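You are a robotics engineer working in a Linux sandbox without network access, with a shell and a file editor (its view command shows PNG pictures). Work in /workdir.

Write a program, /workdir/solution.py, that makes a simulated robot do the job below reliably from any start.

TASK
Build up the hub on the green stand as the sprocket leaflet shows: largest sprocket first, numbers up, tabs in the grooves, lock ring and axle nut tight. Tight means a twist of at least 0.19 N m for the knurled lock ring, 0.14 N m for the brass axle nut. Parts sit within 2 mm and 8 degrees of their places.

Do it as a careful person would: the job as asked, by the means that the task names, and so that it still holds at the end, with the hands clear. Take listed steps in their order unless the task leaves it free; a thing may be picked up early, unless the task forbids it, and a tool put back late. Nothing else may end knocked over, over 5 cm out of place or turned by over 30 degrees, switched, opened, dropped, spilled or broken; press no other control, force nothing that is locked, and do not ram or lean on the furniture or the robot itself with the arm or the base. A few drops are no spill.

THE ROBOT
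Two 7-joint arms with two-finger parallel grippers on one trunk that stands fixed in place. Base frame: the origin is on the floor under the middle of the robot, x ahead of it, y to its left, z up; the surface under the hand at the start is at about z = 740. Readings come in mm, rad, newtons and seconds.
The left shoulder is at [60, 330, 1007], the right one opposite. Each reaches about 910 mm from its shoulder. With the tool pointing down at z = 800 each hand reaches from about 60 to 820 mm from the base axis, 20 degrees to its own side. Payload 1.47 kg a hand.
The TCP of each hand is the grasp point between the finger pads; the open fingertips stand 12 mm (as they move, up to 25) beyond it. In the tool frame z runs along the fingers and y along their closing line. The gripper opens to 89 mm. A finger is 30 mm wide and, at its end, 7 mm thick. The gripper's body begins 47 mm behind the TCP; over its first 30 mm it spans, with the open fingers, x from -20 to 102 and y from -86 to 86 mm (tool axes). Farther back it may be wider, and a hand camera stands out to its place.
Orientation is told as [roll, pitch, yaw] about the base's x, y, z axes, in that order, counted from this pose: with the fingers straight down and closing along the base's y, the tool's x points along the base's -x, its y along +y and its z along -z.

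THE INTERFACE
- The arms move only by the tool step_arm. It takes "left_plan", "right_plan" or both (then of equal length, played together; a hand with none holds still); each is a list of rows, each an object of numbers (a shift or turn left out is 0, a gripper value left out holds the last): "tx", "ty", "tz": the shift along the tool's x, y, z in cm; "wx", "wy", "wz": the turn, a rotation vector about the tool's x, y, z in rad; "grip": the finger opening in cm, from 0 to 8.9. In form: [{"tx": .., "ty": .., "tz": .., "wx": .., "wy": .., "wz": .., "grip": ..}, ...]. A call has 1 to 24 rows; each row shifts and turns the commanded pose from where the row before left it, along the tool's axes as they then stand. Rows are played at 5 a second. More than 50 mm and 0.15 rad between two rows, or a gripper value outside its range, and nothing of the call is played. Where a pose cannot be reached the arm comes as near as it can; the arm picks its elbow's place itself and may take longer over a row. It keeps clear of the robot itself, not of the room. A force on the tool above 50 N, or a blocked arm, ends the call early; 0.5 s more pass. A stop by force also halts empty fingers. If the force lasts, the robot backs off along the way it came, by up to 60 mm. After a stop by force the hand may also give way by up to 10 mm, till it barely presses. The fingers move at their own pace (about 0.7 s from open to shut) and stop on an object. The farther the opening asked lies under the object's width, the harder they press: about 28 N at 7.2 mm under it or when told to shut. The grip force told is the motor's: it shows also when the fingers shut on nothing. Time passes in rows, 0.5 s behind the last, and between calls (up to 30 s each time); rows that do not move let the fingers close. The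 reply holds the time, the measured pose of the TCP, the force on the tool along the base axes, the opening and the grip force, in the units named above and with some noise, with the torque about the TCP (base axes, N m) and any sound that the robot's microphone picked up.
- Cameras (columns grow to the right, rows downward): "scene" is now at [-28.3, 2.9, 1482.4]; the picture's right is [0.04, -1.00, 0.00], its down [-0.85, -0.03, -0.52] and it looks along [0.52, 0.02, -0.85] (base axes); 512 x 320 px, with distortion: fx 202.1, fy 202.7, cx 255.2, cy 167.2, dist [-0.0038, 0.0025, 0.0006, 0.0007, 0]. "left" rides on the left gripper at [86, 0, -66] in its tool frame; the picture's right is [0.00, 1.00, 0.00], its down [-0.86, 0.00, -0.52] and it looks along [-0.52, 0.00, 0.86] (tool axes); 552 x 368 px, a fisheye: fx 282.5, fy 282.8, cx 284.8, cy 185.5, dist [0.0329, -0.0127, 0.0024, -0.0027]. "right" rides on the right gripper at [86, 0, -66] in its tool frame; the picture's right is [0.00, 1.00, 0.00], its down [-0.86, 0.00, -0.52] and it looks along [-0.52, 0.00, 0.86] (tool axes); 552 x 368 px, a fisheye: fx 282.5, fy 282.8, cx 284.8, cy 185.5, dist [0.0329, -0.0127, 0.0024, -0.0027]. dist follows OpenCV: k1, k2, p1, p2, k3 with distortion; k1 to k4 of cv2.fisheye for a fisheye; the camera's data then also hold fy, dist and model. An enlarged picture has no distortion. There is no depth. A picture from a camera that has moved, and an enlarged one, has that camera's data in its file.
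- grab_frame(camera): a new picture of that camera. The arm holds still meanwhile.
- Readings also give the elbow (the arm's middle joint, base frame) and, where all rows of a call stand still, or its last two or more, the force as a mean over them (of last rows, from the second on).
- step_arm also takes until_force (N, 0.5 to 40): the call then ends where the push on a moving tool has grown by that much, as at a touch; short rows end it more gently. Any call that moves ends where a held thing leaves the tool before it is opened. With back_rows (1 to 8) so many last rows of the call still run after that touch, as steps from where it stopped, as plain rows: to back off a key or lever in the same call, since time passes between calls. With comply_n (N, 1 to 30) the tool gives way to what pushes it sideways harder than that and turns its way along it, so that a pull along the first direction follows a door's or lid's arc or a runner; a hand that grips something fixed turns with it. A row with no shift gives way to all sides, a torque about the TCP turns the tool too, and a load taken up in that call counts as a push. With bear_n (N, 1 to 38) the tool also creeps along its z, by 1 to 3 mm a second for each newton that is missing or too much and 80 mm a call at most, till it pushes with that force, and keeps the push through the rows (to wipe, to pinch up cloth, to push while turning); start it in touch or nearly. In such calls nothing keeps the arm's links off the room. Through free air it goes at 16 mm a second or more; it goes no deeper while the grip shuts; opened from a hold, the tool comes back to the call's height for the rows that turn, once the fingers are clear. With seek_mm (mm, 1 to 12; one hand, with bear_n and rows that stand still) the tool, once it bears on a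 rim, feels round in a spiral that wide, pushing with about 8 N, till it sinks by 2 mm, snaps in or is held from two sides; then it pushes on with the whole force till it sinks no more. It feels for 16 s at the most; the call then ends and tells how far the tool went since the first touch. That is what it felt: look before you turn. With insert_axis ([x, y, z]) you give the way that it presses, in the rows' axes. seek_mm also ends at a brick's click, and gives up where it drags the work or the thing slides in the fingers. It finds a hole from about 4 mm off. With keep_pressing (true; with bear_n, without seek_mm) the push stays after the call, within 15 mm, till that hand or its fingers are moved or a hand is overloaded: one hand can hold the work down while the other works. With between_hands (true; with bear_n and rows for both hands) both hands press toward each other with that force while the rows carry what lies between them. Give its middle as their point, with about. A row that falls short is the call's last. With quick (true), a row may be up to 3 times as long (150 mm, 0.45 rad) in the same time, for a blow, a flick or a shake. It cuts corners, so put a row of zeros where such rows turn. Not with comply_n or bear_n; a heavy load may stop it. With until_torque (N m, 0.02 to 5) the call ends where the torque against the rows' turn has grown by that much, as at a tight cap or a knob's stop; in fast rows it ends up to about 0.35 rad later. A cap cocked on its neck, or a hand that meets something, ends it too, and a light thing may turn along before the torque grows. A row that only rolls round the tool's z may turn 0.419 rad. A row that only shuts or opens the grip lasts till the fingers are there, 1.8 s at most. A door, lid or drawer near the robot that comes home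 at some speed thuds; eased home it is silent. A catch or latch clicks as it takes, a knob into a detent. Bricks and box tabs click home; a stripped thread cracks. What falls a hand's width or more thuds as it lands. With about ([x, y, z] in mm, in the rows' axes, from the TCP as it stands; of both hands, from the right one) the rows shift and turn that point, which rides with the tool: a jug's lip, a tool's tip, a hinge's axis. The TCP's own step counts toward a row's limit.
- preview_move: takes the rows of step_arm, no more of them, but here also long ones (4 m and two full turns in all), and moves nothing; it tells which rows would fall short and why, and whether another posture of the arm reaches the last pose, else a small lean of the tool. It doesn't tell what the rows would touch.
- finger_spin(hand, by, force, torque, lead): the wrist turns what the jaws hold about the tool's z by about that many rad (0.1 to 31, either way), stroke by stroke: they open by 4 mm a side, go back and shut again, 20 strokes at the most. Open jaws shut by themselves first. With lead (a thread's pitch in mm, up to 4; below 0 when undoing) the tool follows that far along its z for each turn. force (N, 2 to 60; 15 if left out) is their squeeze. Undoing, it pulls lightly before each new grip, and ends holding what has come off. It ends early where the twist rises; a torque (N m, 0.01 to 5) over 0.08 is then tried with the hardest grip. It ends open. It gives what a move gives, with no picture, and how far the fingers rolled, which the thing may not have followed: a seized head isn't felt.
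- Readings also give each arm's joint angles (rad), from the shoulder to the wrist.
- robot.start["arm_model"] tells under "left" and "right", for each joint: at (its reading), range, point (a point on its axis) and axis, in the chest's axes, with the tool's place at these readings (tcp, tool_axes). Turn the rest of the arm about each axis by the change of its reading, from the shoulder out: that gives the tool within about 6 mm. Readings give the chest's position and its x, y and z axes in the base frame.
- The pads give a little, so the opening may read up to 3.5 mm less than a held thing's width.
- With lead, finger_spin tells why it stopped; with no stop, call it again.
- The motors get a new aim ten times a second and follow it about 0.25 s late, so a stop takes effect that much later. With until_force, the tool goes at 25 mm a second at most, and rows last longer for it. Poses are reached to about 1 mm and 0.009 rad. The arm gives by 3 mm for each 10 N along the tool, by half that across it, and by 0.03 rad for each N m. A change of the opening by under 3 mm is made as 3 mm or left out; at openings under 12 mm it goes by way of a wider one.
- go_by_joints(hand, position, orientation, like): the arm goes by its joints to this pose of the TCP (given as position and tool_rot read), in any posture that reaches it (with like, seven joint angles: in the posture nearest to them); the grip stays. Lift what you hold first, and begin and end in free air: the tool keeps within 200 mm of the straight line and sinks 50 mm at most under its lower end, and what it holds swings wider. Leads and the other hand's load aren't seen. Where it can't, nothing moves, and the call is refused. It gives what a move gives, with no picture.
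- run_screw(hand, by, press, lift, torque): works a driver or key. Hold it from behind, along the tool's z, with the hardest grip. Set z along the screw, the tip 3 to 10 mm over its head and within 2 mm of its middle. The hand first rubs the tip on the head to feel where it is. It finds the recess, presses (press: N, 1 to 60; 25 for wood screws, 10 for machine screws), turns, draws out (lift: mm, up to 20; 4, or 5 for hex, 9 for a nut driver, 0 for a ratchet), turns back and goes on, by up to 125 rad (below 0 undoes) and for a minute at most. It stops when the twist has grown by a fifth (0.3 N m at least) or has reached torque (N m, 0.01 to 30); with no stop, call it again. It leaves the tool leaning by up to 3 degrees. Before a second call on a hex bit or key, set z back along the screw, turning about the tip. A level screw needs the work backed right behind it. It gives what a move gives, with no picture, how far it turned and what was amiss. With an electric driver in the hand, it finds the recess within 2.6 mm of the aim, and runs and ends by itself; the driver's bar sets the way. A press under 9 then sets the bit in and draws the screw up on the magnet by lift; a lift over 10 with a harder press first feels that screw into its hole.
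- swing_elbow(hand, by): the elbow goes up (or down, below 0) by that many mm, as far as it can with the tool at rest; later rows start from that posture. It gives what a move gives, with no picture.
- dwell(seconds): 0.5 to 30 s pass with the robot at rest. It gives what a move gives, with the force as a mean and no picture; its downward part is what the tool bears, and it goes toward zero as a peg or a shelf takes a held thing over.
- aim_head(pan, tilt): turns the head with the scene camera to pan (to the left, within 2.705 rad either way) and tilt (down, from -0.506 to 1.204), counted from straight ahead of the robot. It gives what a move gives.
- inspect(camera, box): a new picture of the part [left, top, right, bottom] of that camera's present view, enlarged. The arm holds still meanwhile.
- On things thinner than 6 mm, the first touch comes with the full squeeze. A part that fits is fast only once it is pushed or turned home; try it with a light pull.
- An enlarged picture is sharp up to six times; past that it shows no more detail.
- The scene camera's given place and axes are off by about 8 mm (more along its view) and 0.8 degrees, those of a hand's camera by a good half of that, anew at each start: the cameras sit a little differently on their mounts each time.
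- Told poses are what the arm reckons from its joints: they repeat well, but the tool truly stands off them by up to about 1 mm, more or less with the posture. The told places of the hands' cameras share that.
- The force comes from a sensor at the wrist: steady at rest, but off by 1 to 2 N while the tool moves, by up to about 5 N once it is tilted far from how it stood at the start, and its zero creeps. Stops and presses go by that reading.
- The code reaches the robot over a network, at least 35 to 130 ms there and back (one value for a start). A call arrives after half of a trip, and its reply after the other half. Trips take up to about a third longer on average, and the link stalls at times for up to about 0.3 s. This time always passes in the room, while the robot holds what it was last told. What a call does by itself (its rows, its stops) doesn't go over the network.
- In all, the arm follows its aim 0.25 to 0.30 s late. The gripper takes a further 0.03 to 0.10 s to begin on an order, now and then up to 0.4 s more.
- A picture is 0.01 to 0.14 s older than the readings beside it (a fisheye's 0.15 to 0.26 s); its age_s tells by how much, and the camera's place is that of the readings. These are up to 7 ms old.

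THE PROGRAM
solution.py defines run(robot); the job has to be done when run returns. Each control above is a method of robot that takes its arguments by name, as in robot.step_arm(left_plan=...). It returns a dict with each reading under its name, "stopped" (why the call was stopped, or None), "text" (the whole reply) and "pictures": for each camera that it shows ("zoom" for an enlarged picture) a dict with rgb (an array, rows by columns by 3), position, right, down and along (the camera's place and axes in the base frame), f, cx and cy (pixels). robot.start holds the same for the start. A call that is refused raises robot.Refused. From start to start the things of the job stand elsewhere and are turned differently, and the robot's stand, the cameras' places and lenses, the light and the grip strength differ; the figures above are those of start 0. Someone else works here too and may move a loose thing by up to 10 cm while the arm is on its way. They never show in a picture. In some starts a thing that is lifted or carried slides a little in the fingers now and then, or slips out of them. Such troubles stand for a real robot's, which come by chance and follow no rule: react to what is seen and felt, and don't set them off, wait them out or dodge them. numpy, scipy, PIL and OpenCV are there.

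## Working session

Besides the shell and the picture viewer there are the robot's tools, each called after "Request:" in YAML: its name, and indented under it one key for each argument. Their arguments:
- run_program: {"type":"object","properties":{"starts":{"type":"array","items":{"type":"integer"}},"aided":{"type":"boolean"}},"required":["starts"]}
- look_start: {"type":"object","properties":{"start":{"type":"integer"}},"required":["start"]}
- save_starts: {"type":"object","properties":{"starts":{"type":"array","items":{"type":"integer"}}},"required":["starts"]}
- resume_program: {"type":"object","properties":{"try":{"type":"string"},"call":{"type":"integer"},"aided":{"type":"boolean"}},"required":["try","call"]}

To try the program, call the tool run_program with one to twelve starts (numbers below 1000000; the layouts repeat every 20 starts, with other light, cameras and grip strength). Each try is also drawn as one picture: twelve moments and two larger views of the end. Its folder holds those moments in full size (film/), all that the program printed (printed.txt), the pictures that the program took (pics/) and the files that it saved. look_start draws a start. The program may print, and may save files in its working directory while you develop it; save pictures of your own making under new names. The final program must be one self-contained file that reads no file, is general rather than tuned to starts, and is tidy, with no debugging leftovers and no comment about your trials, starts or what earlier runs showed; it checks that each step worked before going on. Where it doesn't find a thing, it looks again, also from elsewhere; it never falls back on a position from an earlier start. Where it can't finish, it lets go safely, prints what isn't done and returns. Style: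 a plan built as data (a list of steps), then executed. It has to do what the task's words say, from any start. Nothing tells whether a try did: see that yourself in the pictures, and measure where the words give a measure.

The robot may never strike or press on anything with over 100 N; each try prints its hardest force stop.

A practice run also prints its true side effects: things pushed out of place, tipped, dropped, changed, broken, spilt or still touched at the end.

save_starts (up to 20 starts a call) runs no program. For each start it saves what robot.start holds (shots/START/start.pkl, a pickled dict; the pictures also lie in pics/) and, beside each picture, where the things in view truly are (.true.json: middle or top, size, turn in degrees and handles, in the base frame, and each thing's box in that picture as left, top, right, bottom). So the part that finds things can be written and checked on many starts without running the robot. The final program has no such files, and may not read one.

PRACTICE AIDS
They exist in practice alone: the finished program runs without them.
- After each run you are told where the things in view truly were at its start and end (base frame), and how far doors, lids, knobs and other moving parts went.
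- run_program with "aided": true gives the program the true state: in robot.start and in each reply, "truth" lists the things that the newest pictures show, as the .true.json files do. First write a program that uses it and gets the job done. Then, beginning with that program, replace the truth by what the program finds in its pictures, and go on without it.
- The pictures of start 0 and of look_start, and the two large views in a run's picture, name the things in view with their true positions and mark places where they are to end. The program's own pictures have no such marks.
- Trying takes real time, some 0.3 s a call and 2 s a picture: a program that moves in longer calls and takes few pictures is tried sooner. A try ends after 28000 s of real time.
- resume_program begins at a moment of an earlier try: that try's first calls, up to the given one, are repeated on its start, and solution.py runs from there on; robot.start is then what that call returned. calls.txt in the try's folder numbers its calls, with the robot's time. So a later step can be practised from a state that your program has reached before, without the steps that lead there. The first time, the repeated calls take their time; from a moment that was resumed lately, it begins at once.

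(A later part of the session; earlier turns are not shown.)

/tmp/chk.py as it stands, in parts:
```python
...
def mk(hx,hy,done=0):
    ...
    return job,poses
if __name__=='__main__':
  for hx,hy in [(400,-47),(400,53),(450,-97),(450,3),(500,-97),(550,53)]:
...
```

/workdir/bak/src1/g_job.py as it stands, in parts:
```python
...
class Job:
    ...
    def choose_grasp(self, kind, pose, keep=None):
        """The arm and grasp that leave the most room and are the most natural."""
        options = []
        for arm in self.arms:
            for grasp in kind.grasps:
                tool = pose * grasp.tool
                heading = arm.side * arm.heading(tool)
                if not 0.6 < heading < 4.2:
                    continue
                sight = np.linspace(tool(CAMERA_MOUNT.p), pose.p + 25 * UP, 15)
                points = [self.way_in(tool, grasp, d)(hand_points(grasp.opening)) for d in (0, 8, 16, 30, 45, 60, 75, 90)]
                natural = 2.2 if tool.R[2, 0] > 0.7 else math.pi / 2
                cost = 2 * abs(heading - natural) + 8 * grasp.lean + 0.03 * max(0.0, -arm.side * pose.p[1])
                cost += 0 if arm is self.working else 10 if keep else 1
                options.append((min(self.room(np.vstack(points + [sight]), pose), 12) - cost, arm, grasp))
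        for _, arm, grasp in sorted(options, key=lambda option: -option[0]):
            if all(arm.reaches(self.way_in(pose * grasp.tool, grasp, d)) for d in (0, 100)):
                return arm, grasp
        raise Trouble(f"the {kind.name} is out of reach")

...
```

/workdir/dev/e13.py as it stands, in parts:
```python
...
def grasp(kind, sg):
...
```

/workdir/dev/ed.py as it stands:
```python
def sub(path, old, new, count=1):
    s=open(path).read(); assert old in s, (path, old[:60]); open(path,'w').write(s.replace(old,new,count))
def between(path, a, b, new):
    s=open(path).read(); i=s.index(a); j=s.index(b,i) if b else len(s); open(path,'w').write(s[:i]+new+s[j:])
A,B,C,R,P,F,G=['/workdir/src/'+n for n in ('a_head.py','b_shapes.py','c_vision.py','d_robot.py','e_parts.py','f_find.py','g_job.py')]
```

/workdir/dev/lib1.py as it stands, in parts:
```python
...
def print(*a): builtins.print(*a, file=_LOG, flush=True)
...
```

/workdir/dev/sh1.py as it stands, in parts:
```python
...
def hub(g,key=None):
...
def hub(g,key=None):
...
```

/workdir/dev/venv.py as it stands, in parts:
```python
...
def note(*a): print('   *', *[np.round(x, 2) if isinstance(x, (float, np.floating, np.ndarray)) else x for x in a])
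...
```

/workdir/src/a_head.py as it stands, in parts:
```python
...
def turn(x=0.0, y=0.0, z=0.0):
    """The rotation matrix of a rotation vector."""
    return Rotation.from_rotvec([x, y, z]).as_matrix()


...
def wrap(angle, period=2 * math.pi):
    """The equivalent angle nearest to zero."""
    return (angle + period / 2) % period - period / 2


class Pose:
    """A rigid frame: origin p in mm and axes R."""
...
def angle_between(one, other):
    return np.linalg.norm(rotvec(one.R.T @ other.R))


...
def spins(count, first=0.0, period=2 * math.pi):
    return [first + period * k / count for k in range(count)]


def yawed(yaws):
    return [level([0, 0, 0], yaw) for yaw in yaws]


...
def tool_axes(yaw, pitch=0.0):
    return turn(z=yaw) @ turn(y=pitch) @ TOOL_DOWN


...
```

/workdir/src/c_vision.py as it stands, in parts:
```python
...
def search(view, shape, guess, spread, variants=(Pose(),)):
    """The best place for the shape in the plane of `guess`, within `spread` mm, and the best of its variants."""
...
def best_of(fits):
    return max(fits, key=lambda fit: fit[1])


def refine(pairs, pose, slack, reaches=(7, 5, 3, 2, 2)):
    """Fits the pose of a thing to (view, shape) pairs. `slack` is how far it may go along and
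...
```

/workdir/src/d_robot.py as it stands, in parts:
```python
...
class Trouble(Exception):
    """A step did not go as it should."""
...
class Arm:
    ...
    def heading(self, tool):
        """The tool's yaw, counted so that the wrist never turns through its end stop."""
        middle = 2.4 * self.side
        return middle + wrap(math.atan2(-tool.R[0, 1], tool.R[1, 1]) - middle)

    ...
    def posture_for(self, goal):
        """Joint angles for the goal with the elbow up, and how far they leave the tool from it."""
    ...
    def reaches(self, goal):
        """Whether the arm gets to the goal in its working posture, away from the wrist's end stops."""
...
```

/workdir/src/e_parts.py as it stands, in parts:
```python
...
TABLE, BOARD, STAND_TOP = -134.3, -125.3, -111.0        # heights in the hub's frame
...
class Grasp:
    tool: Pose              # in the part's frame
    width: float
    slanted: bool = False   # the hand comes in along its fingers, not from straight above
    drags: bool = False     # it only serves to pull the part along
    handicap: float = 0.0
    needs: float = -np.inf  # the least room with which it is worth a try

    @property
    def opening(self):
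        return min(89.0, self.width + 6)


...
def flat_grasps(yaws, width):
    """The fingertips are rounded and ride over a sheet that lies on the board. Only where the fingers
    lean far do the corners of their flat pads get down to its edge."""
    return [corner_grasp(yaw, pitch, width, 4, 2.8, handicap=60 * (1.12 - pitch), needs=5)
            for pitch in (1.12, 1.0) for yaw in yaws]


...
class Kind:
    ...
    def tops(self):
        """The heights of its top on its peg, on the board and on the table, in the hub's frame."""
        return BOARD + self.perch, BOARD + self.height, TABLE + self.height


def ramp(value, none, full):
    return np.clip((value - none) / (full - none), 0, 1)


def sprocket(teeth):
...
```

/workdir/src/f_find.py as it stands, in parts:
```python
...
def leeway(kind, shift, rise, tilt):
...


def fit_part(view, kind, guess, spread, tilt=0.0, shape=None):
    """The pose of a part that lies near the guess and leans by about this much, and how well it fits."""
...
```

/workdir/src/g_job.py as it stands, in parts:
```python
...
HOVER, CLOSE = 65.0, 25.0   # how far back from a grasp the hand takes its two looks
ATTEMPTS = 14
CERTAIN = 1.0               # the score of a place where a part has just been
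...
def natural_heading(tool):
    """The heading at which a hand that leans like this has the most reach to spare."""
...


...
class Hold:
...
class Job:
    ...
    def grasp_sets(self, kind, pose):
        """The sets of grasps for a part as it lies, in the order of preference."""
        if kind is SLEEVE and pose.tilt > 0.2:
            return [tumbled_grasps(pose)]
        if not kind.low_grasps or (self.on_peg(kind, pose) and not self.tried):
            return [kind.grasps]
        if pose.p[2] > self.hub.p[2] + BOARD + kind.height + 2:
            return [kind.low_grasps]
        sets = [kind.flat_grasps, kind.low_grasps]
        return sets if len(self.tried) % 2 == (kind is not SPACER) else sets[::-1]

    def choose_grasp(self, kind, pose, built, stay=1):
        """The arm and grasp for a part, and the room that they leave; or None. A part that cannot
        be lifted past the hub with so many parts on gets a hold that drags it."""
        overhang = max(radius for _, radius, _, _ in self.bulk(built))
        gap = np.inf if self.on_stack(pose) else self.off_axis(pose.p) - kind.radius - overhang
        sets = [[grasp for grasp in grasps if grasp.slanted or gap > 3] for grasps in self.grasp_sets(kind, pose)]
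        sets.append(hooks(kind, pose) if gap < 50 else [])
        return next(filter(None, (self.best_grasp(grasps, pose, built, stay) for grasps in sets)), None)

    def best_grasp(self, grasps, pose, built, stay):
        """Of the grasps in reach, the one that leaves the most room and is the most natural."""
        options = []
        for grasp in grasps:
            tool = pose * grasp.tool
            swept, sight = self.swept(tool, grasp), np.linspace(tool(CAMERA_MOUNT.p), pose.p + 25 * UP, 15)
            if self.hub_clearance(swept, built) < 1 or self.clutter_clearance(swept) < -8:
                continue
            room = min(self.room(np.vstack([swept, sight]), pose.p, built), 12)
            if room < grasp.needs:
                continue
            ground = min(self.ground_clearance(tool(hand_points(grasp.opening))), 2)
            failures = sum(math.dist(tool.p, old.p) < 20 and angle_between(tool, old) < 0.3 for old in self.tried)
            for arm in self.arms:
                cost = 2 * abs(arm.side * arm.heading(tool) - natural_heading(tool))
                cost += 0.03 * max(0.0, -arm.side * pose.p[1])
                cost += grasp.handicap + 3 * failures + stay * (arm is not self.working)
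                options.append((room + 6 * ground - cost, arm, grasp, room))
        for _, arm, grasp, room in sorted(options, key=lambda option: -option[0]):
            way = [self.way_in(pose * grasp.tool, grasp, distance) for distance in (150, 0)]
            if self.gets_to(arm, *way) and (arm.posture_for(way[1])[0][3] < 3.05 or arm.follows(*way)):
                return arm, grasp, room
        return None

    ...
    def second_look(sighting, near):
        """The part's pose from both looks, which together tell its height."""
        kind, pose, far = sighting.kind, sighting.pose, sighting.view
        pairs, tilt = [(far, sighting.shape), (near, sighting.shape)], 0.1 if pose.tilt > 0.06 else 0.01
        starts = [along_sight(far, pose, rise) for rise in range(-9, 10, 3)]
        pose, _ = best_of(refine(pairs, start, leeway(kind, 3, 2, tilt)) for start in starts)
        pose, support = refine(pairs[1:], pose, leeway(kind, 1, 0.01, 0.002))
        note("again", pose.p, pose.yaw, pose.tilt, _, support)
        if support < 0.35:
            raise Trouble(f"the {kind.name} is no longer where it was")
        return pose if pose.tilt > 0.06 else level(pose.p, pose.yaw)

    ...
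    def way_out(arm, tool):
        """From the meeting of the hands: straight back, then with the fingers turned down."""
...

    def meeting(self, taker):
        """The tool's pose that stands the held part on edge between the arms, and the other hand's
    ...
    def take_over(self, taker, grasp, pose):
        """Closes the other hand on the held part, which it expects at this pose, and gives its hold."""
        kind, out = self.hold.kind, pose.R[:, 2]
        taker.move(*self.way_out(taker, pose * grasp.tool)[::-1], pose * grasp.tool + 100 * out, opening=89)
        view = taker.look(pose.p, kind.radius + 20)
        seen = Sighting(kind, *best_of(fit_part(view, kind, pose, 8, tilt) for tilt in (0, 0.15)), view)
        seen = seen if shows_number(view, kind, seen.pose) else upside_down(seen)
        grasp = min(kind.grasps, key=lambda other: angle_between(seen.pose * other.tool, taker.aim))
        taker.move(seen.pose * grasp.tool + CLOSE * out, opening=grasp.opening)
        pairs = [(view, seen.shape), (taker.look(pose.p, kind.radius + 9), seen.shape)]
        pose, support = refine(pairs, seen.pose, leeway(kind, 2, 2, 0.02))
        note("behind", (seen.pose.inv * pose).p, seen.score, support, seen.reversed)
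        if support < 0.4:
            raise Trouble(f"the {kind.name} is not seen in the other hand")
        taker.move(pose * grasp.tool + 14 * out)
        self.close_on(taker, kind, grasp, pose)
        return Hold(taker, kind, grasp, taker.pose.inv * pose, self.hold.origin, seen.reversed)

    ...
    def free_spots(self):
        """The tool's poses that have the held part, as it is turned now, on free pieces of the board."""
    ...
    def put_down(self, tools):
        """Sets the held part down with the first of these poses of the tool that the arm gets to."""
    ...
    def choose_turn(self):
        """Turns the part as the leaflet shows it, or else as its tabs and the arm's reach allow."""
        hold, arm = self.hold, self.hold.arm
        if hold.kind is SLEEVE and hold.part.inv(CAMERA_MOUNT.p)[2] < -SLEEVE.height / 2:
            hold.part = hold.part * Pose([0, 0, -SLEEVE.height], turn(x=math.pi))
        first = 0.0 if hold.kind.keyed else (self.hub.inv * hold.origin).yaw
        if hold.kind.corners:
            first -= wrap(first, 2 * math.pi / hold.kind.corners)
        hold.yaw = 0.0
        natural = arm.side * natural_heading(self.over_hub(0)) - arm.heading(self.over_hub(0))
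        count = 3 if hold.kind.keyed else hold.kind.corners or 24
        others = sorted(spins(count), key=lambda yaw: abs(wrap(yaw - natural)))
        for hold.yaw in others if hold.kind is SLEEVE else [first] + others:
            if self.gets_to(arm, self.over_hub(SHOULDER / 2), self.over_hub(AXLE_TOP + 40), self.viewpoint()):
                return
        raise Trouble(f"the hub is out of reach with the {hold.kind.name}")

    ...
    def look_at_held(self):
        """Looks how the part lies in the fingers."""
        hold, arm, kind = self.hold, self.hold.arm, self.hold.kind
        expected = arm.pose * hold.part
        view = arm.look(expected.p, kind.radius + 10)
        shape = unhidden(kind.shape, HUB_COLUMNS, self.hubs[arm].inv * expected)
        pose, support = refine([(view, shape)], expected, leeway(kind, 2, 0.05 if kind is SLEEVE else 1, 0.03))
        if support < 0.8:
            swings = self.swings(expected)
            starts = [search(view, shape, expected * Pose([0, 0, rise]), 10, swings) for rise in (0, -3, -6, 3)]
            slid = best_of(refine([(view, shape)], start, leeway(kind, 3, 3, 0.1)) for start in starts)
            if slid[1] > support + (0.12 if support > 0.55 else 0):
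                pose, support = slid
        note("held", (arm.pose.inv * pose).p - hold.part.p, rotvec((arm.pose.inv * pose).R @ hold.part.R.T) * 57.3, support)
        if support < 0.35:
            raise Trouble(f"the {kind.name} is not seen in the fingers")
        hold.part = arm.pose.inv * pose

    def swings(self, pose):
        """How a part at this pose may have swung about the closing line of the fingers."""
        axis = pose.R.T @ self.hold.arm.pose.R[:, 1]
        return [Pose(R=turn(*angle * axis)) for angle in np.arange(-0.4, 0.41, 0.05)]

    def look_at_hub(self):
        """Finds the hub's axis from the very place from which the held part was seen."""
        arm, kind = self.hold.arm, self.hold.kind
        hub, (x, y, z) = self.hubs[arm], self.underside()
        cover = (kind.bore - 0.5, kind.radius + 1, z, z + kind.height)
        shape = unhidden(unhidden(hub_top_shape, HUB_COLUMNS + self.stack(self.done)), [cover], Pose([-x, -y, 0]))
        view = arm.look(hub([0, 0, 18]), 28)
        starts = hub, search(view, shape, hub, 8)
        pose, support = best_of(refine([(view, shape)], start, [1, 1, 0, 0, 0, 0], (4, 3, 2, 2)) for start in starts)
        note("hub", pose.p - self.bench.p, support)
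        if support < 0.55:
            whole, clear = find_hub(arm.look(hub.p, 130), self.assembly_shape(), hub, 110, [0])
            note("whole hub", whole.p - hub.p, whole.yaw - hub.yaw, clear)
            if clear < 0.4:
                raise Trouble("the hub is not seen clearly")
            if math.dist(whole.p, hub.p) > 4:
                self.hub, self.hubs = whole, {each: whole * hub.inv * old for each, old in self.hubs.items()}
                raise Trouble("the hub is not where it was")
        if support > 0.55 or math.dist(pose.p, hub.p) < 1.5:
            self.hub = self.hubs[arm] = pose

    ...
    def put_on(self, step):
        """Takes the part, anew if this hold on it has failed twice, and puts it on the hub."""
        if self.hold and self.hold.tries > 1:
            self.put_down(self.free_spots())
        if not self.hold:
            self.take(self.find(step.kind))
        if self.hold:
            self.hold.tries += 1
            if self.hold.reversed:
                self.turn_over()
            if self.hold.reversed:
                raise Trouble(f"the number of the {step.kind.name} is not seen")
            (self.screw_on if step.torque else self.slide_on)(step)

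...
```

```bash
cd /workdir; cat /tmp/chk.py; cat > /tmp/q6.py <<'E'
src=open('/tmp/chk.py').read(); exec(src[:src.index("if __name__")])
job,poses=mk(450,3,0)
for pitch in (0.785,1.12):
  for xy in ((350,200),(500,100),(600,0),(450,-150)):
    for z in (780,950):
        arm=job.arms[0]; out=[]
        for h in np.arange(-0.4,5.3,0.4):
            T=Pose([*xy,z],tool_axes(h,pitch)); q,m=arm.posture_for(T); out.append(f'{q[4]:+.1f}/{q[5]:+.1f}' if arm.reaches(T) else '   --    ')
        print(pitch,xy,z,*out)
for k in (1,3,5,9,15):
  for arm,other in (job.arms,job.arms[::-1]):
    kind=job.plan[k].kind
    for g in (kind.grasps[0],kind.low_grasps[0],kind.flat_grasps[0]):
        job.hold=Hold(arm,kind,g,g.tool.inv,poses[k],True)
        try:
            t,gg,p=job.meeting(other); print(kind.name[:2],arm.name,round(math.acos(-g.tool.R[2,2]),2),np.array([a.posture_for(x)[0][5] for a,T in ((arm,t),(other,p*gg.tool)) for x in [T]+job.way_out(a,T)]))
        except Trouble as e: print(kind.name,e)
E
python3 /tmp/q6.py
```

```text
exec(open('/workdir/dev/venv.py').read())
REL={'spoke':(68,317),'28':(72,167),'24':(75,-293),'21':(-90,312),'19':(85,-163),'17':(-55,186),'15':(-15,-144),'13':(-138,6),'12':(-32,-239)}
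SP=[(-148,228),(-142,158),(-142,88),(-142,-76),(-135,-143),(-132,-211),(-120,-279)]
def mk(hx,hy,done=0):
    job=Job(FakeRobot(0),build_plan()); job.hub=job.bench=level([hx,hy,874.]); job.hubs={a:job.hub for a in job.arms}; sp=list(SP); poses=[]
    for k,st in enumerate(job.plan[:16]):
        xy=sp.pop(0) if st.kind is SPACER else REL[st.kind.name.split()[0].split('-')[0]]
        pose=job.hub*level([*xy,st.kind.tops[0]]); poses.append(pose)
        if k>=done: job.sightings.append(Sighting(st.kind,pose,0.9))
        else: job.obstacles.append((*pose.p[:2],min(st.kind.radius,24),0,pose.p[2]))
    job.done=done
    return job,poses
if __name__=='__main__':
  for hx,hy in [(400,-47),(400,53),(450,-97),(450,3),(500,-97),(550,53)]:
    for k in (0,1,3,5,9,14):
        job,poses=mk(hx,hy,k); kind=job.plan[k].kind; out=[]
        for mode in (0,1):
            if mode: job.gets_to=lambda arm,*t: all(map(arm.reaches,t))
            job.arms[0].follows=job.arms[1].follows=lambda *a: True
            arm,g,room=job.choose_grasp(kind,poses[k],k); job.hold=Hold(arm,kind,g,g.tool.inv,poses[k],False); job.choose_turn()
            out.append((arm.name,round(arm.heading(poses[k]*g.tool),2),round(job.hold.yaw,2))); job.hold=None
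        pts=arm.forearm(poses[k]*g.tool)
        if out[0]!=out[1] or k<4: print(hx,hy,kind.name[:8],out[0]==out[1],out[1],round(job.hub_clearance(pts,19)),round(job.clutter_clearance(pts)))
0.785 (350, 200) 780    --        --        --        --     +0.9/+1.0 +1.3/+0.8 +1.8/+0.6    --        --     -2.2/+0.6 -1.6/+0.7 -1.1/+0.9 -0.7/+1.0 -0.4/+1.2    --    
0.785 (350, 200) 950    --        --     +0.4/+1.7 +0.5/+1.5 +0.6/+1.3 +0.7/+1.1 +0.7/+0.7    --        --     -1.2/+0.8 -1.1/+1.2 -0.9/+1.4 -0.7/+1.5 -0.5/+1.6 -0.3/+1.7
0.785 (500, 100) 780    --        --     +0.6/+1.6 +0.8/+1.4 +1.1/+1.1 +1.4/+0.9 +1.9/+0.6 +2.5/+0.4 +0.1/-0.7 -2.0/+0.4 -1.4/+0.6 -0.9/+0.9 -0.6/+1.1 -0.3/+1.4 -0.1/+1.7
0.785 (500, 100) 950    --        --     +0.6/+1.9 +0.7/+1.6 +0.9/+1.3 +1.0/+1.0 +1.2/+0.5 +1.3/+0.1 -1.5/+0.0 -1.3/+0.5 -1.1/+0.9 -0.8/+1.2 -0.6/+1.4 -0.4/+1.7 -0.2/+2.0
0.785 (600, 0) 780    --        --        --     +0.9/+1.6 +1.1/+1.2 +1.4/+0.9 +1.7/+0.6 +2.2/+0.3 +0.2/-0.4 -1.5/+0.3 -1.0/+0.6 -0.7/+1.0 -0.4/+1.5    --        --    
0.785 (600, 0) 950    --        --        --     +0.9/+1.9 +1.0/+1.4 +1.1/+1.0 +1.2/+0.6 +1.2/+0.2 -0.9/+0.1 -1.0/+0.5 -0.8/+0.9 -0.6/+1.3 -0.5/+1.7    --        --    
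0.785 (450, -150) 780    --        --     +0.9/+1.6 +1.1/+1.3 +1.3/+0.9 +1.7/+0.6 +2.2/+0.3 +0.1/-0.5 -1.7/+0.3 -1.1/+0.6 -0.7/+0.9 -0.5/+1.3    --        --        --    
0.785 (450, -150) 950    --        --     +0.9/+1.9 +0.9/+1.5 +1.1/+1.0 +1.2/+0.6 +1.3/+0.2 -0.9/-0.0 -1.1/+0.4 -0.9/+0.8 -0.7/+1.2 -0.5/+1.6    --        --        --    
1.12 (350, 200) 780    --        --        --        --        --        --        --        --        --        --        --        --     -0.7/+1.3 -0.4/+1.4 -0.2/+1.6
1.12 (350, 200) 950    --        --        --     +0.7/+1.8 +0.8/+1.6 +1.0/+1.3 +1.2/+0.9    --        --        --     -1.3/+1.4 -1.0/+1.6 -0.8/+1.7 -0.5/+1.8 -0.3/+2.0
1.12 (500, 100) 780    --        --     +0.8/+2.0 +1.0/+1.7 +1.2/+1.5 +1.6/+1.2 +2.1/+1.1    --     +0.2/-1.3    --     -1.6/+0.9 -1.1/+1.1 -0.7/+1.4 -0.4/+1.8    --    
1.12 (500, 100) 950    --        --     +0.8/+2.3 +0.9/+1.9 +1.1/+1.6 +1.3/+1.2 +1.7/+0.8 +2.5/+0.4 -2.7/+0.4 -1.9/+0.7 -1.4/+1.1 -1.0/+1.4 -0.8/+1.6 -0.5/+2.0    --    
1.12 (600, 0) 780    --        --        --        --     +1.4/+1.5 +1.7/+1.2 +2.1/+0.9 +2.8/+0.7    --     -2.0/+0.7 -1.4/+0.9 -0.9/+1.2    --        --        --    
1.12 (600, 0) 950    --        --        --        --     +1.3/+1.6 +1.5/+1.2 +1.8/+0.7 +2.5/+0.3 -2.5/+0.3 -1.7/+0.6 -1.3/+1.0 -0.9/+1.4    --        --        --    
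1.12 (450, -150) 780    --        --        --     +1.3/+1.6 +1.6/+1.2 +2.1/+1.0 +2.7/+0.8 +0.2/-1.0 -2.1/+0.7 -1.5/+0.9 -1.0/+1.2 -0.7/+1.6    --        --        --    
1.12 (450, -150) 950    --        --        --     +1.2/+1.7 +1.4/+1.2 +1.8/+0.8 +2.4/+0.4    --     -1.8/+0.6 -1.3/+0.9 -1.0/+1.3 -0.7/+1.8    --        --        --    
28 left 0.79 [1.6  1.81 1.42 0.46 0.8  1.42]
28 left 0.38 [1.62 1.89 1.39 0.87 1.15 1.42]
28 left 1.12 [1.64 1.75 1.45 0.28 0.65 1.41]
28 right 0.79 [1.6  1.81 1.42 0.46 0.8  1.42]
28 right 0.38 [0.88 1.25 1.4  1.25 1.49 1.42]
28 right 1.12 [0.72 0.86 1.45 1.75 1.96 1.42]
24 left 0.79 [1.6  1.81 1.42 0.46 0.8  1.42]
24 left 0.38 [1.62 1.89 1.39 0.87 1.15 1.42]
24 left 1.12 [1.64 1.75 1.45 0.28 0.65 1.41]
24 right 0.79 [1.6  1.81 1.42 0.46 0.8  1.42]
24 right 0.38 [0.88 1.25 1.4  1.25 1.49 1.42]
24 right 1.12 [0.72 0.86 1.45 1.75 1.96 1.42]
21 left 0.0 [1.45 1.74 1.4  1.46 1.75 1.4 ]
21 left 0.16 [1.38 1.67 1.43 1.46 1.75 1.4 ]
21 left 1.12 [0.58 0.71 1.42 1.46 1.75 1.4 ]
21 right 0.0 [1.45 1.74 1.4  1.46 1.75 1.4 ]
21 right 0.16 [1.38 1.67 1.42 1.46 1.75 1.4 ]
21 right 1.12 [0.58 0.71 1.42 1.46 1.75 1.4 ]
17 left 0.0 [1.46 1.75 1.4  1.46 1.76 1.4 ]
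17 left 0.16 [1.4  1.69 1.43 1.46 1.76 1.4 ]
17 left 1.12 [0.7  0.84 1.43 1.46 1.76 1.4 ]
17 right 0.0 [1.46 1.75 1.4  1.46 1.76 1.4 ]
17 right 0.16 [1.4  1.69 1.43 1.46 1.76 1.4 ]
17 right 1.12 [0.7  0.85 1.43 1.46 1.76 1.4 ]
12 left 0.0 [1.47 1.76 1.4  1.48 1.77 1.4 ]
12 left 0.16 [1.41 1.7  1.42 1.48 1.77 1.4 ]
12 left 1.12 [0.71 0.86 1.44 1.48 1.77 1.4 ]
12 right 0.0 [1.47 1.76 1.4  1.47 1.77 1.4 ]
12 right 0.16 [1.41 1.7  1.42 1.47 1.77 1.4 ]
12 right 1.12 [0.71 0.86 1.44 1.47 1.77 1.4 ]
```

```bash
cd /workdir; python3 - <<'E'
exec(open('/workdir/dev/ed.py').read())
sub(P,'''    handicap: float = 0.0
    needs: float = -np.inf  # the least room with which it is worth a try
''','''    prone: bool = False     # the hand lies so low that it needs room, and a wrist that is not turned far
    handicap: float = 0.0
''')
sub(P,'''4, 2.8, handicap=60 * (1.12 - pitch), needs=5)
            for pitch in (1.12, 1.0) for yaw in yaws]''','''4.5, 2.8, prone=True, handicap=handicap)
            for pitch, handicap in ((1.12, 0), (1.0, 7)) for yaw in yaws]''')
sub(P,'''    """The fingertips are rounded and ride over a sheet that lies on the board. Only where the fingers
    lean far do the corners of their flat pads get down to its edge."""''','''    """The fingertips are rounded and may ride over a sheet that lies on the board. Where the fingers
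    lean far, the corners of their flat pads get down to its edge."""''')
sub(P,'''        return BOARD + self.perch, BOARD + self.height, TABLE + self.height
''','''        return BOARD + self.perch, BOARD + self.height, TABLE + self.height

    @property
    def fitting_turns(self):
        """The turns about its axis that leave it the same to the hub and the fingers."""
        return spins(3 if self.keyed else self.corners or 24)
''')
sub(G,'''            if room < grasp.needs:
                continue
''','')
sub(G,'''                cost = 2 * abs(arm.side * arm.heading(tool) - natural_heading(tool))
                cost += 0.03 * max(0.0, -arm.side * pose.p[1])
                cost += grasp.handicap + 3 * failures + stay * (arm is not self.working)
                options.append((room + 6 * ground - cost, arm, grasp, room))
''','''                heading = arm.side * arm.heading(tool)
                cost = 2 * abs(heading - natural_heading(tool)) + 0.03 * max(0.0, -arm.side * pose.p[1])
                cost += grasp.handicap + 3 * failures + stay * (arm is not self.working)
                if not grasp.prone or (room > 5 and heading < 2.3):
                    options.append((room + 6 * ground - cost, arm, grasp, room))
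''')
between(G,'''        if pose.p[2] > self.hub.p[2] + BOARD + kind.height + 2:''','''    def choose_grasp''','''        flat = pose.p[2] < self.hub.p[2] + kind.tops[1] + 2
        return [kind.flat_grasps, kind.low_grasps] if flat and len(self.tried) % 4 > 1 else [kind.low_grasps]

''')
sub(G,'''"""The sets of grasps for a part as it lies, in the order of preference."""''','''"""The sets of grasps for a part as it lies, the preferred one first. On a flat part two sets take turns."""''')
sub(G,'''        count = 3 if hold.kind.keyed else hold.kind.corners or 24
        others = sorted(spins(count), key=lambda yaw: abs(wrap(yaw - natural)))
''','''        others = sorted(hold.kind.fitting_turns, key=lambda yaw: abs(wrap(yaw - natural)))
''')
between(G,'''        if support < 0.8:
            swings''','''        note("held"''','''        if support < 0.8:
            slid = self.fit_slid(view, shape, expected, twisted=support < 0.6)
            if slid[1] > support + (0.12 if support > 0.55 else 0):
                pose, support = slid
''')
sub(G,'''        if support < 0.35:
            raise Trouble(f"the {kind.name} is not seen in the fingers")''','''        if support < 0.4:
            raise Trouble(f"the {kind.name} is not seen in the fingers")''')
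between(G,'''    def swings(self, pose):''','''    def look_at_hub''','''    def fit_slid(self, view, shape, expected):
        """The pose of a held part that has slid, swung about the closing line or twisted, and how well it fits."""
        kind, axis = self.hold.kind, expected.R.T @ self.hold.arm.pose.R[:, 1]
        swings = [Pose(R=turn(*angle * axis)) for angle in np.arange(-0.4, 0.41, 0.05)]
        guesses = [expected * Pose([0, 0, rise]) for rise in (0, -3, -6, 3)]
        fits = [refine([(view, shape)], search(view, shape, guess, 10, swings), leeway(kind, 3, 3, 0.1))
                for guess in guesses]
        if best_of(fits)[1] < 0.65 and kind.corners:
            fits += [fit_part(view, kind, guess, 10, tilt, shape) for guess in guesses for tilt in (0, 0.15, 0.3)]
        pose, support = best_of(fits)
        alike = [pose * spin for spin in yawed(kind.fitting_turns)]
        return min(alike, key=lambda other: angle_between(other, expected)), support

''')
sub(G,", expected, twisted=support < 0.6)",", expected)")
sub(G,"ATTEMPTS = 14","ATTEMPTS = 32")
sub(G,'''        if self.hold and self.hold.tries > 1:
            self.put_down(self.free_spots())
''','''        if self.hold and self.hold.tries > 1:
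            self.hold.tries = 0
            self.put_down(self.free_spots())
''')
E
grep -n "def free_spots" -A16 src/g_job.py; grep -n "gripping\|-3.5" src/*.py; grep -h "gf=" runs/04[0-3]*/log.txt runs/034*/log.txt | grep "until_force': 1.2" | sed 's/.*gf=\([0-9.]*\).*/\1/' | sort -n | awk '{a[NR]=$1} END{for(i=1;i<=25;i++) printf "%s ", a[i]; print "of", NR}'
```

```text
541:    def free_spots(self):
542-        """The tool's poses that have the held part, as it is turned now, on free pieces of the board."""
543-        hold, arm, things = self.hold, self.hold.arm, self.loose_things()
544-        lying = arm.aim * hold.part
545-        foot = lying([0, 0, -hold.kind.height]) - hold.kind.radius * math.sin(lying.tilt) * UP
546-        spots = [self.bench([x, y, BOARD]) for x in np.arange(BOARD_LOW[0] + 35, BOARD_HIGH[0] - 60, 15)
547-                 for y in range(-300, 301, 15) if 180 < math.hypot(x, y) < 300]
548-        ample = hold.kind.radius + 25
549-        spots.sort(key=lambda spot: 0.02 * np.linalg.norm(spot - foot) - min(clearance(spot[None], things), ample))
550-        for spot in spots:
551-            tool = arm.aim + (spot - foot)
552-            if clearance(spot[None], things) > hold.kind.radius and self.gets_to(arm, tool):
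553-                if self.room(self.swept(tool, hold.grasp), [0, 0], self.done) > 6:
554-                    yield tool
555-
556-    def put_down(self, tools):
557-        """Sets the held part down with the first of these poses of the tool that the arm gets to."""
src/g_job.py:457:        if not -3.5 < width - grasp.width < 2:
src/g_job.py:460:    def gripping(self):
src/g_job.py:466:        if not self.gripping():
src/g_job.py:815:        if self.hold and self.gripping() and not arm.feel(clear, 12, step=5):
13.1 13.3 13.9 14.0 14.6 14.6 14.9 15.2 15.3 15.5 15.6 15.8 15.9 15.9 16.0 16.0 16.2 16.2 16.3 16.3 16.3 16.3 16.4 16.4 16.4 of 791
```

```bash
cd /workdir && ls && wc -l src/*.py && diff -r src bak/src10 | head -300; cat dev/final.sh dev/mk.sh
```

```text
__pycache__
bak
dev
pics
runs
shots
solution.py
src
start0
  101 src/a_head.py
  164 src/b_shapes.py
  164 src/c_vision.py
  238 src/d_robot.py
  191 src/e_parts.py
  156 src/f_find.py
  907 src/g_job.py
 1921 total
diff -r src/d_robot.py bak/src10/d_robot.py
162,169d161
<     def chain(self, angles):
<         """The joints' places and axes at these angles, and the tool's pose."""
<         frame, joints = Pose(self.link.reply["chest position"], np.transpose(self.link.reply["chest axes"])), []
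<         for angle, at, point, axis in zip(angles, self.model["at"], self.model["point"], self.model["axis"]):
<             joints.append((frame(point), frame.R @ axis))
<             frame = frame * Pose(point, turn(*np.multiply(axis, angle - at))) * Pose(np.negative(point))
<         return joints, frame * Pose(self.model["tcp"], np.transpose(self.model["tool_axes"]))
< 
174a167
>         chest = Pose(self.link.reply["chest position"], np.transpose(self.link.reply["chest axes"]))
176c169,173
<             joints, tool = self.chain(angles)
---
>             frame, joints = chest, []
>             for angle, at, point, axis in zip(angles, self.model["at"], self.model["point"], self.model["axis"]):
>                 joints.append((frame(point), frame.R @ axis))
>                 frame = frame * Pose(point, turn(*np.multiply(axis, angle - at))) * Pose(np.negative(point))
>             tool = frame * Pose(self.model["tcp"], np.transpose(self.model["tool_axes"]))
183,187d179
< 
<     def forearm(self, goal):
<         """Points along the middle of the wrist and the forearm with the tool at the goal."""
<         (elbow, _), (wrist, _) = self.chain(self.posture_for(goal)[0])[0][3:5]
<         return np.vstack([np.linspace(goal([0, 0, -230]), wrist, 4), np.linspace(wrist, elbow, 10)])
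diff -r src/e_parts.py bak/src10/e_parts.py
15d14
<     prone: bool = False     # the hand lies so low that it needs room, and a wrist that is not turned far
36,42d34
< def flat_grasps(yaws, width):
<     """The fingertips are rounded and may ride over a sheet that lies on the board. Where the fingers
<     lean far, the corners of their flat pads get down to its edge."""
<     return [corner_grasp(yaw, pitch, width, 4.5, 2.8, prone=True, handicap=handicap)
<             for pitch, handicap in ((1.12, 0), (1.0, 7)) for yaw in yaws]
< 
< 
44c36,37
<     """Grasps across a rim, in the directions in which it is narrowest and lies flat on the pads."""
---
>     """Grasps across a rim, in the directions in which it is narrowest and lies flat on the pads. With
>     nothing under the part the fingers are upright; on a surface only their corners get low enough."""
48c41
<                 low_grasps=[corner_grasp(yaw, 0.16, width, 4) for yaw in yaws], flat_grasps=flat_grasps(yaws, width))
---
>                 low_grasps=[corner_grasp(yaw, 0.16, width, 4) for yaw in yaws])
53,55c46,47
<     yaws = spins(6, first)
<     return dict(grasps=[corner_grasp(yaw, math.pi / 4, width, 7) for yaw in yaws],
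<                 low_grasps=[corner_grasp(yaw, 0.38, width, 4, 1) for yaw in yaws], flat_grasps=flat_grasps(yaws, width))
---
>     return dict(grasps=[corner_grasp(yaw, math.pi / 4, width, 7) for yaw in spins(6, first)],
>                 low_grasps=[corner_grasp(yaw, 0.38, width, 4, 1) for yaw in spins(6, first)])
84d75
<     flat_grasps: list = None    # for when it lies flat
95,99d85
< 
<     @property
<     def fitting_turns(self):
<         """The turns about its axis that leave it the same to the hub and the fingers."""
<         return spins(3 if self.keyed else self.corners or 24)
diff -r src/g_job.py bak/src10/g_job.py
6c6
< ATTEMPTS = 32
---
> ATTEMPTS = 14
312,318d311
<     def gets_to(self, arm, *tools):
<         """Whether the arm reaches these poses with its wrist and forearm clear of the hub and the clutter."""
<         if not all(map(arm.reaches, tools)):
<             return False
<         points = np.vstack([arm.forearm(tool) for tool in tools])
<         return min(self.hub_clearance(points, len(self.plan)), self.clutter_clearance(points)) > 60
< 
335,343d327
<     def grasp_sets(self, kind, pose):
<         """The sets of grasps for a part as it lies, the preferred one first. On a flat part two sets take turns."""
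<         if kind is SLEEVE and pose.tilt > 0.2:
<             return [tumbled_grasps(pose)]
<         if not kind.low_grasps or (self.on_peg(kind, pose) and not self.tried):
<             return [kind.grasps]
<         flat = pose.p[2] < self.hub.p[2] + kind.tops[1] + 2
<         return [kind.flat_grasps, kind.low_grasps] if flat and len(self.tried) % 4 > 1 else [kind.low_grasps]
< 
346a331,334
>         if kind is SLEEVE and pose.tilt > 0.2:
>             grasps = tumbled_grasps(pose)
>         else:
>             grasps = kind.low_grasps if kind.low_grasps and (self.tried or not self.on_peg(kind, pose)) else kind.grasps
349,351c337,338
<         sets = [[grasp for grasp in grasps if grasp.slanted or gap > 3] for grasps in self.grasp_sets(kind, pose)]
<         sets.append(hooks(kind, pose) if gap < 50 else [])
<         return next(filter(None, (self.best_grasp(grasps, pose, built, stay) for grasps in sets)), None)
---
>         choice = self.best_grasp([grasp for grasp in grasps if grasp.slanted or gap > 3], pose, built, stay)
>         return choice or self.best_grasp(hooks(kind, pose) if gap < 50 else [], pose, built, stay)
365,366c352,353
<                 heading = arm.side * arm.heading(tool)
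<                 cost = 2 * abs(heading - natural_heading(tool)) + 0.03 * max(0.0, -arm.side * pose.p[1])
---
>                 cost = 2 * abs(arm.side * arm.heading(tool) - natural_heading(tool))
>                 cost += 0.03 * max(0.0, -arm.side * pose.p[1])
368,369c355
<                 if not grasp.prone or (room > 5 and heading < 2.3):
<                     options.append((room + 6 * ground - cost, arm, grasp, room))
---
>                 options.append((room + 6 * ground - cost, arm, grasp, room))
372c358
<             if self.gets_to(arm, *way) and (arm.posture_for(way[1])[0][3] < 3.05 or arm.follows(*way)):
---
>             if all(map(arm.reaches, way)) and (arm.posture_for(way[1])[0][3] < 3.05 or arm.follows(*way)):
552c538
<             if clearance(spot[None], things) > hold.kind.radius and self.gets_to(arm, tool):
---
>             if clearance(spot[None], things) > hold.kind.radius and arm.reaches(tool):
607c593,594
<         others = sorted(hold.kind.fitting_turns, key=lambda yaw: abs(wrap(yaw - natural)))
---
>         count = 3 if hold.kind.keyed else hold.kind.corners or 24
>         others = sorted(spins(count), key=lambda yaw: abs(wrap(yaw - natural)))
609c596
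<             if self.gets_to(arm, self.over_hub(SHOULDER / 2), self.over_hub(AXLE_TOP + 40), self.viewpoint()):
---
>             if all(map(arm.reaches, (self.over_hub(SHOULDER / 2), self.over_hub(AXLE_TOP + 40), self.viewpoint()))):
628c615,617
<             slid = self.fit_slid(view, shape, expected)
---
>             swings = self.swings(expected)
>             starts = [search(view, shape, expected * Pose([0, 0, rise]), 10, swings) for rise in (0, -3, -6, 3)]
>             slid = best_of(refine([(view, shape)], start, leeway(kind, 3, 3, 0.1)) for start in starts)
632c621
<         if support < 0.4:
---
>         if support < 0.35:
636,647c625,628
<     def fit_slid(self, view, shape, expected):
<         """The pose of a held part that has slid, swung about the closing line or twisted, and how well it fits."""
<         kind, axis = self.hold.kind, expected.R.T @ self.hold.arm.pose.R[:, 1]
<         swings = [Pose(R=turn(*angle * axis)) for angle in np.arange(-0.4, 0.41, 0.05)]
<         guesses = [expected * Pose([0, 0, rise]) for rise in (0, -3, -6, 3)]
<         fits = [refine([(view, shape)], search(view, shape, guess, 10, swings), leeway(kind, 3, 3, 0.1))
<                 for guess in guesses]
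<         if best_of(fits)[1] < 0.65 and kind.corners:
<             fits += [fit_part(view, kind, guess, 10, tilt, shape) for guess in guesses for tilt in (0, 0.15, 0.3)]
<         pose, support = best_of(fits)
<         alike = [pose * spin for spin in yawed(kind.fitting_turns)]
<         return min(alike, key=lambda other: angle_between(other, expected)), support
---
>     def swings(self, pose):
>         """How a part at this pose may have swung about the closing line of the fingers."""
>         axis = pose.R.T @ self.hold.arm.pose.R[:, 1]
>         return [Pose(R=turn(*angle * axis)) for angle in np.arange(-0.4, 0.41, 0.05)]
836d816
<             self.hold.tries = 0
cd /workdir; cat src/[a-z]_*.py | grep -v "^ *note(" > solution.py; python3 -m py_compile solution.py
cd /workdir; cat src/[a-z]_*.py dev/hooks.py $@ > solution.py; python3 -m py_compile solution.py
```

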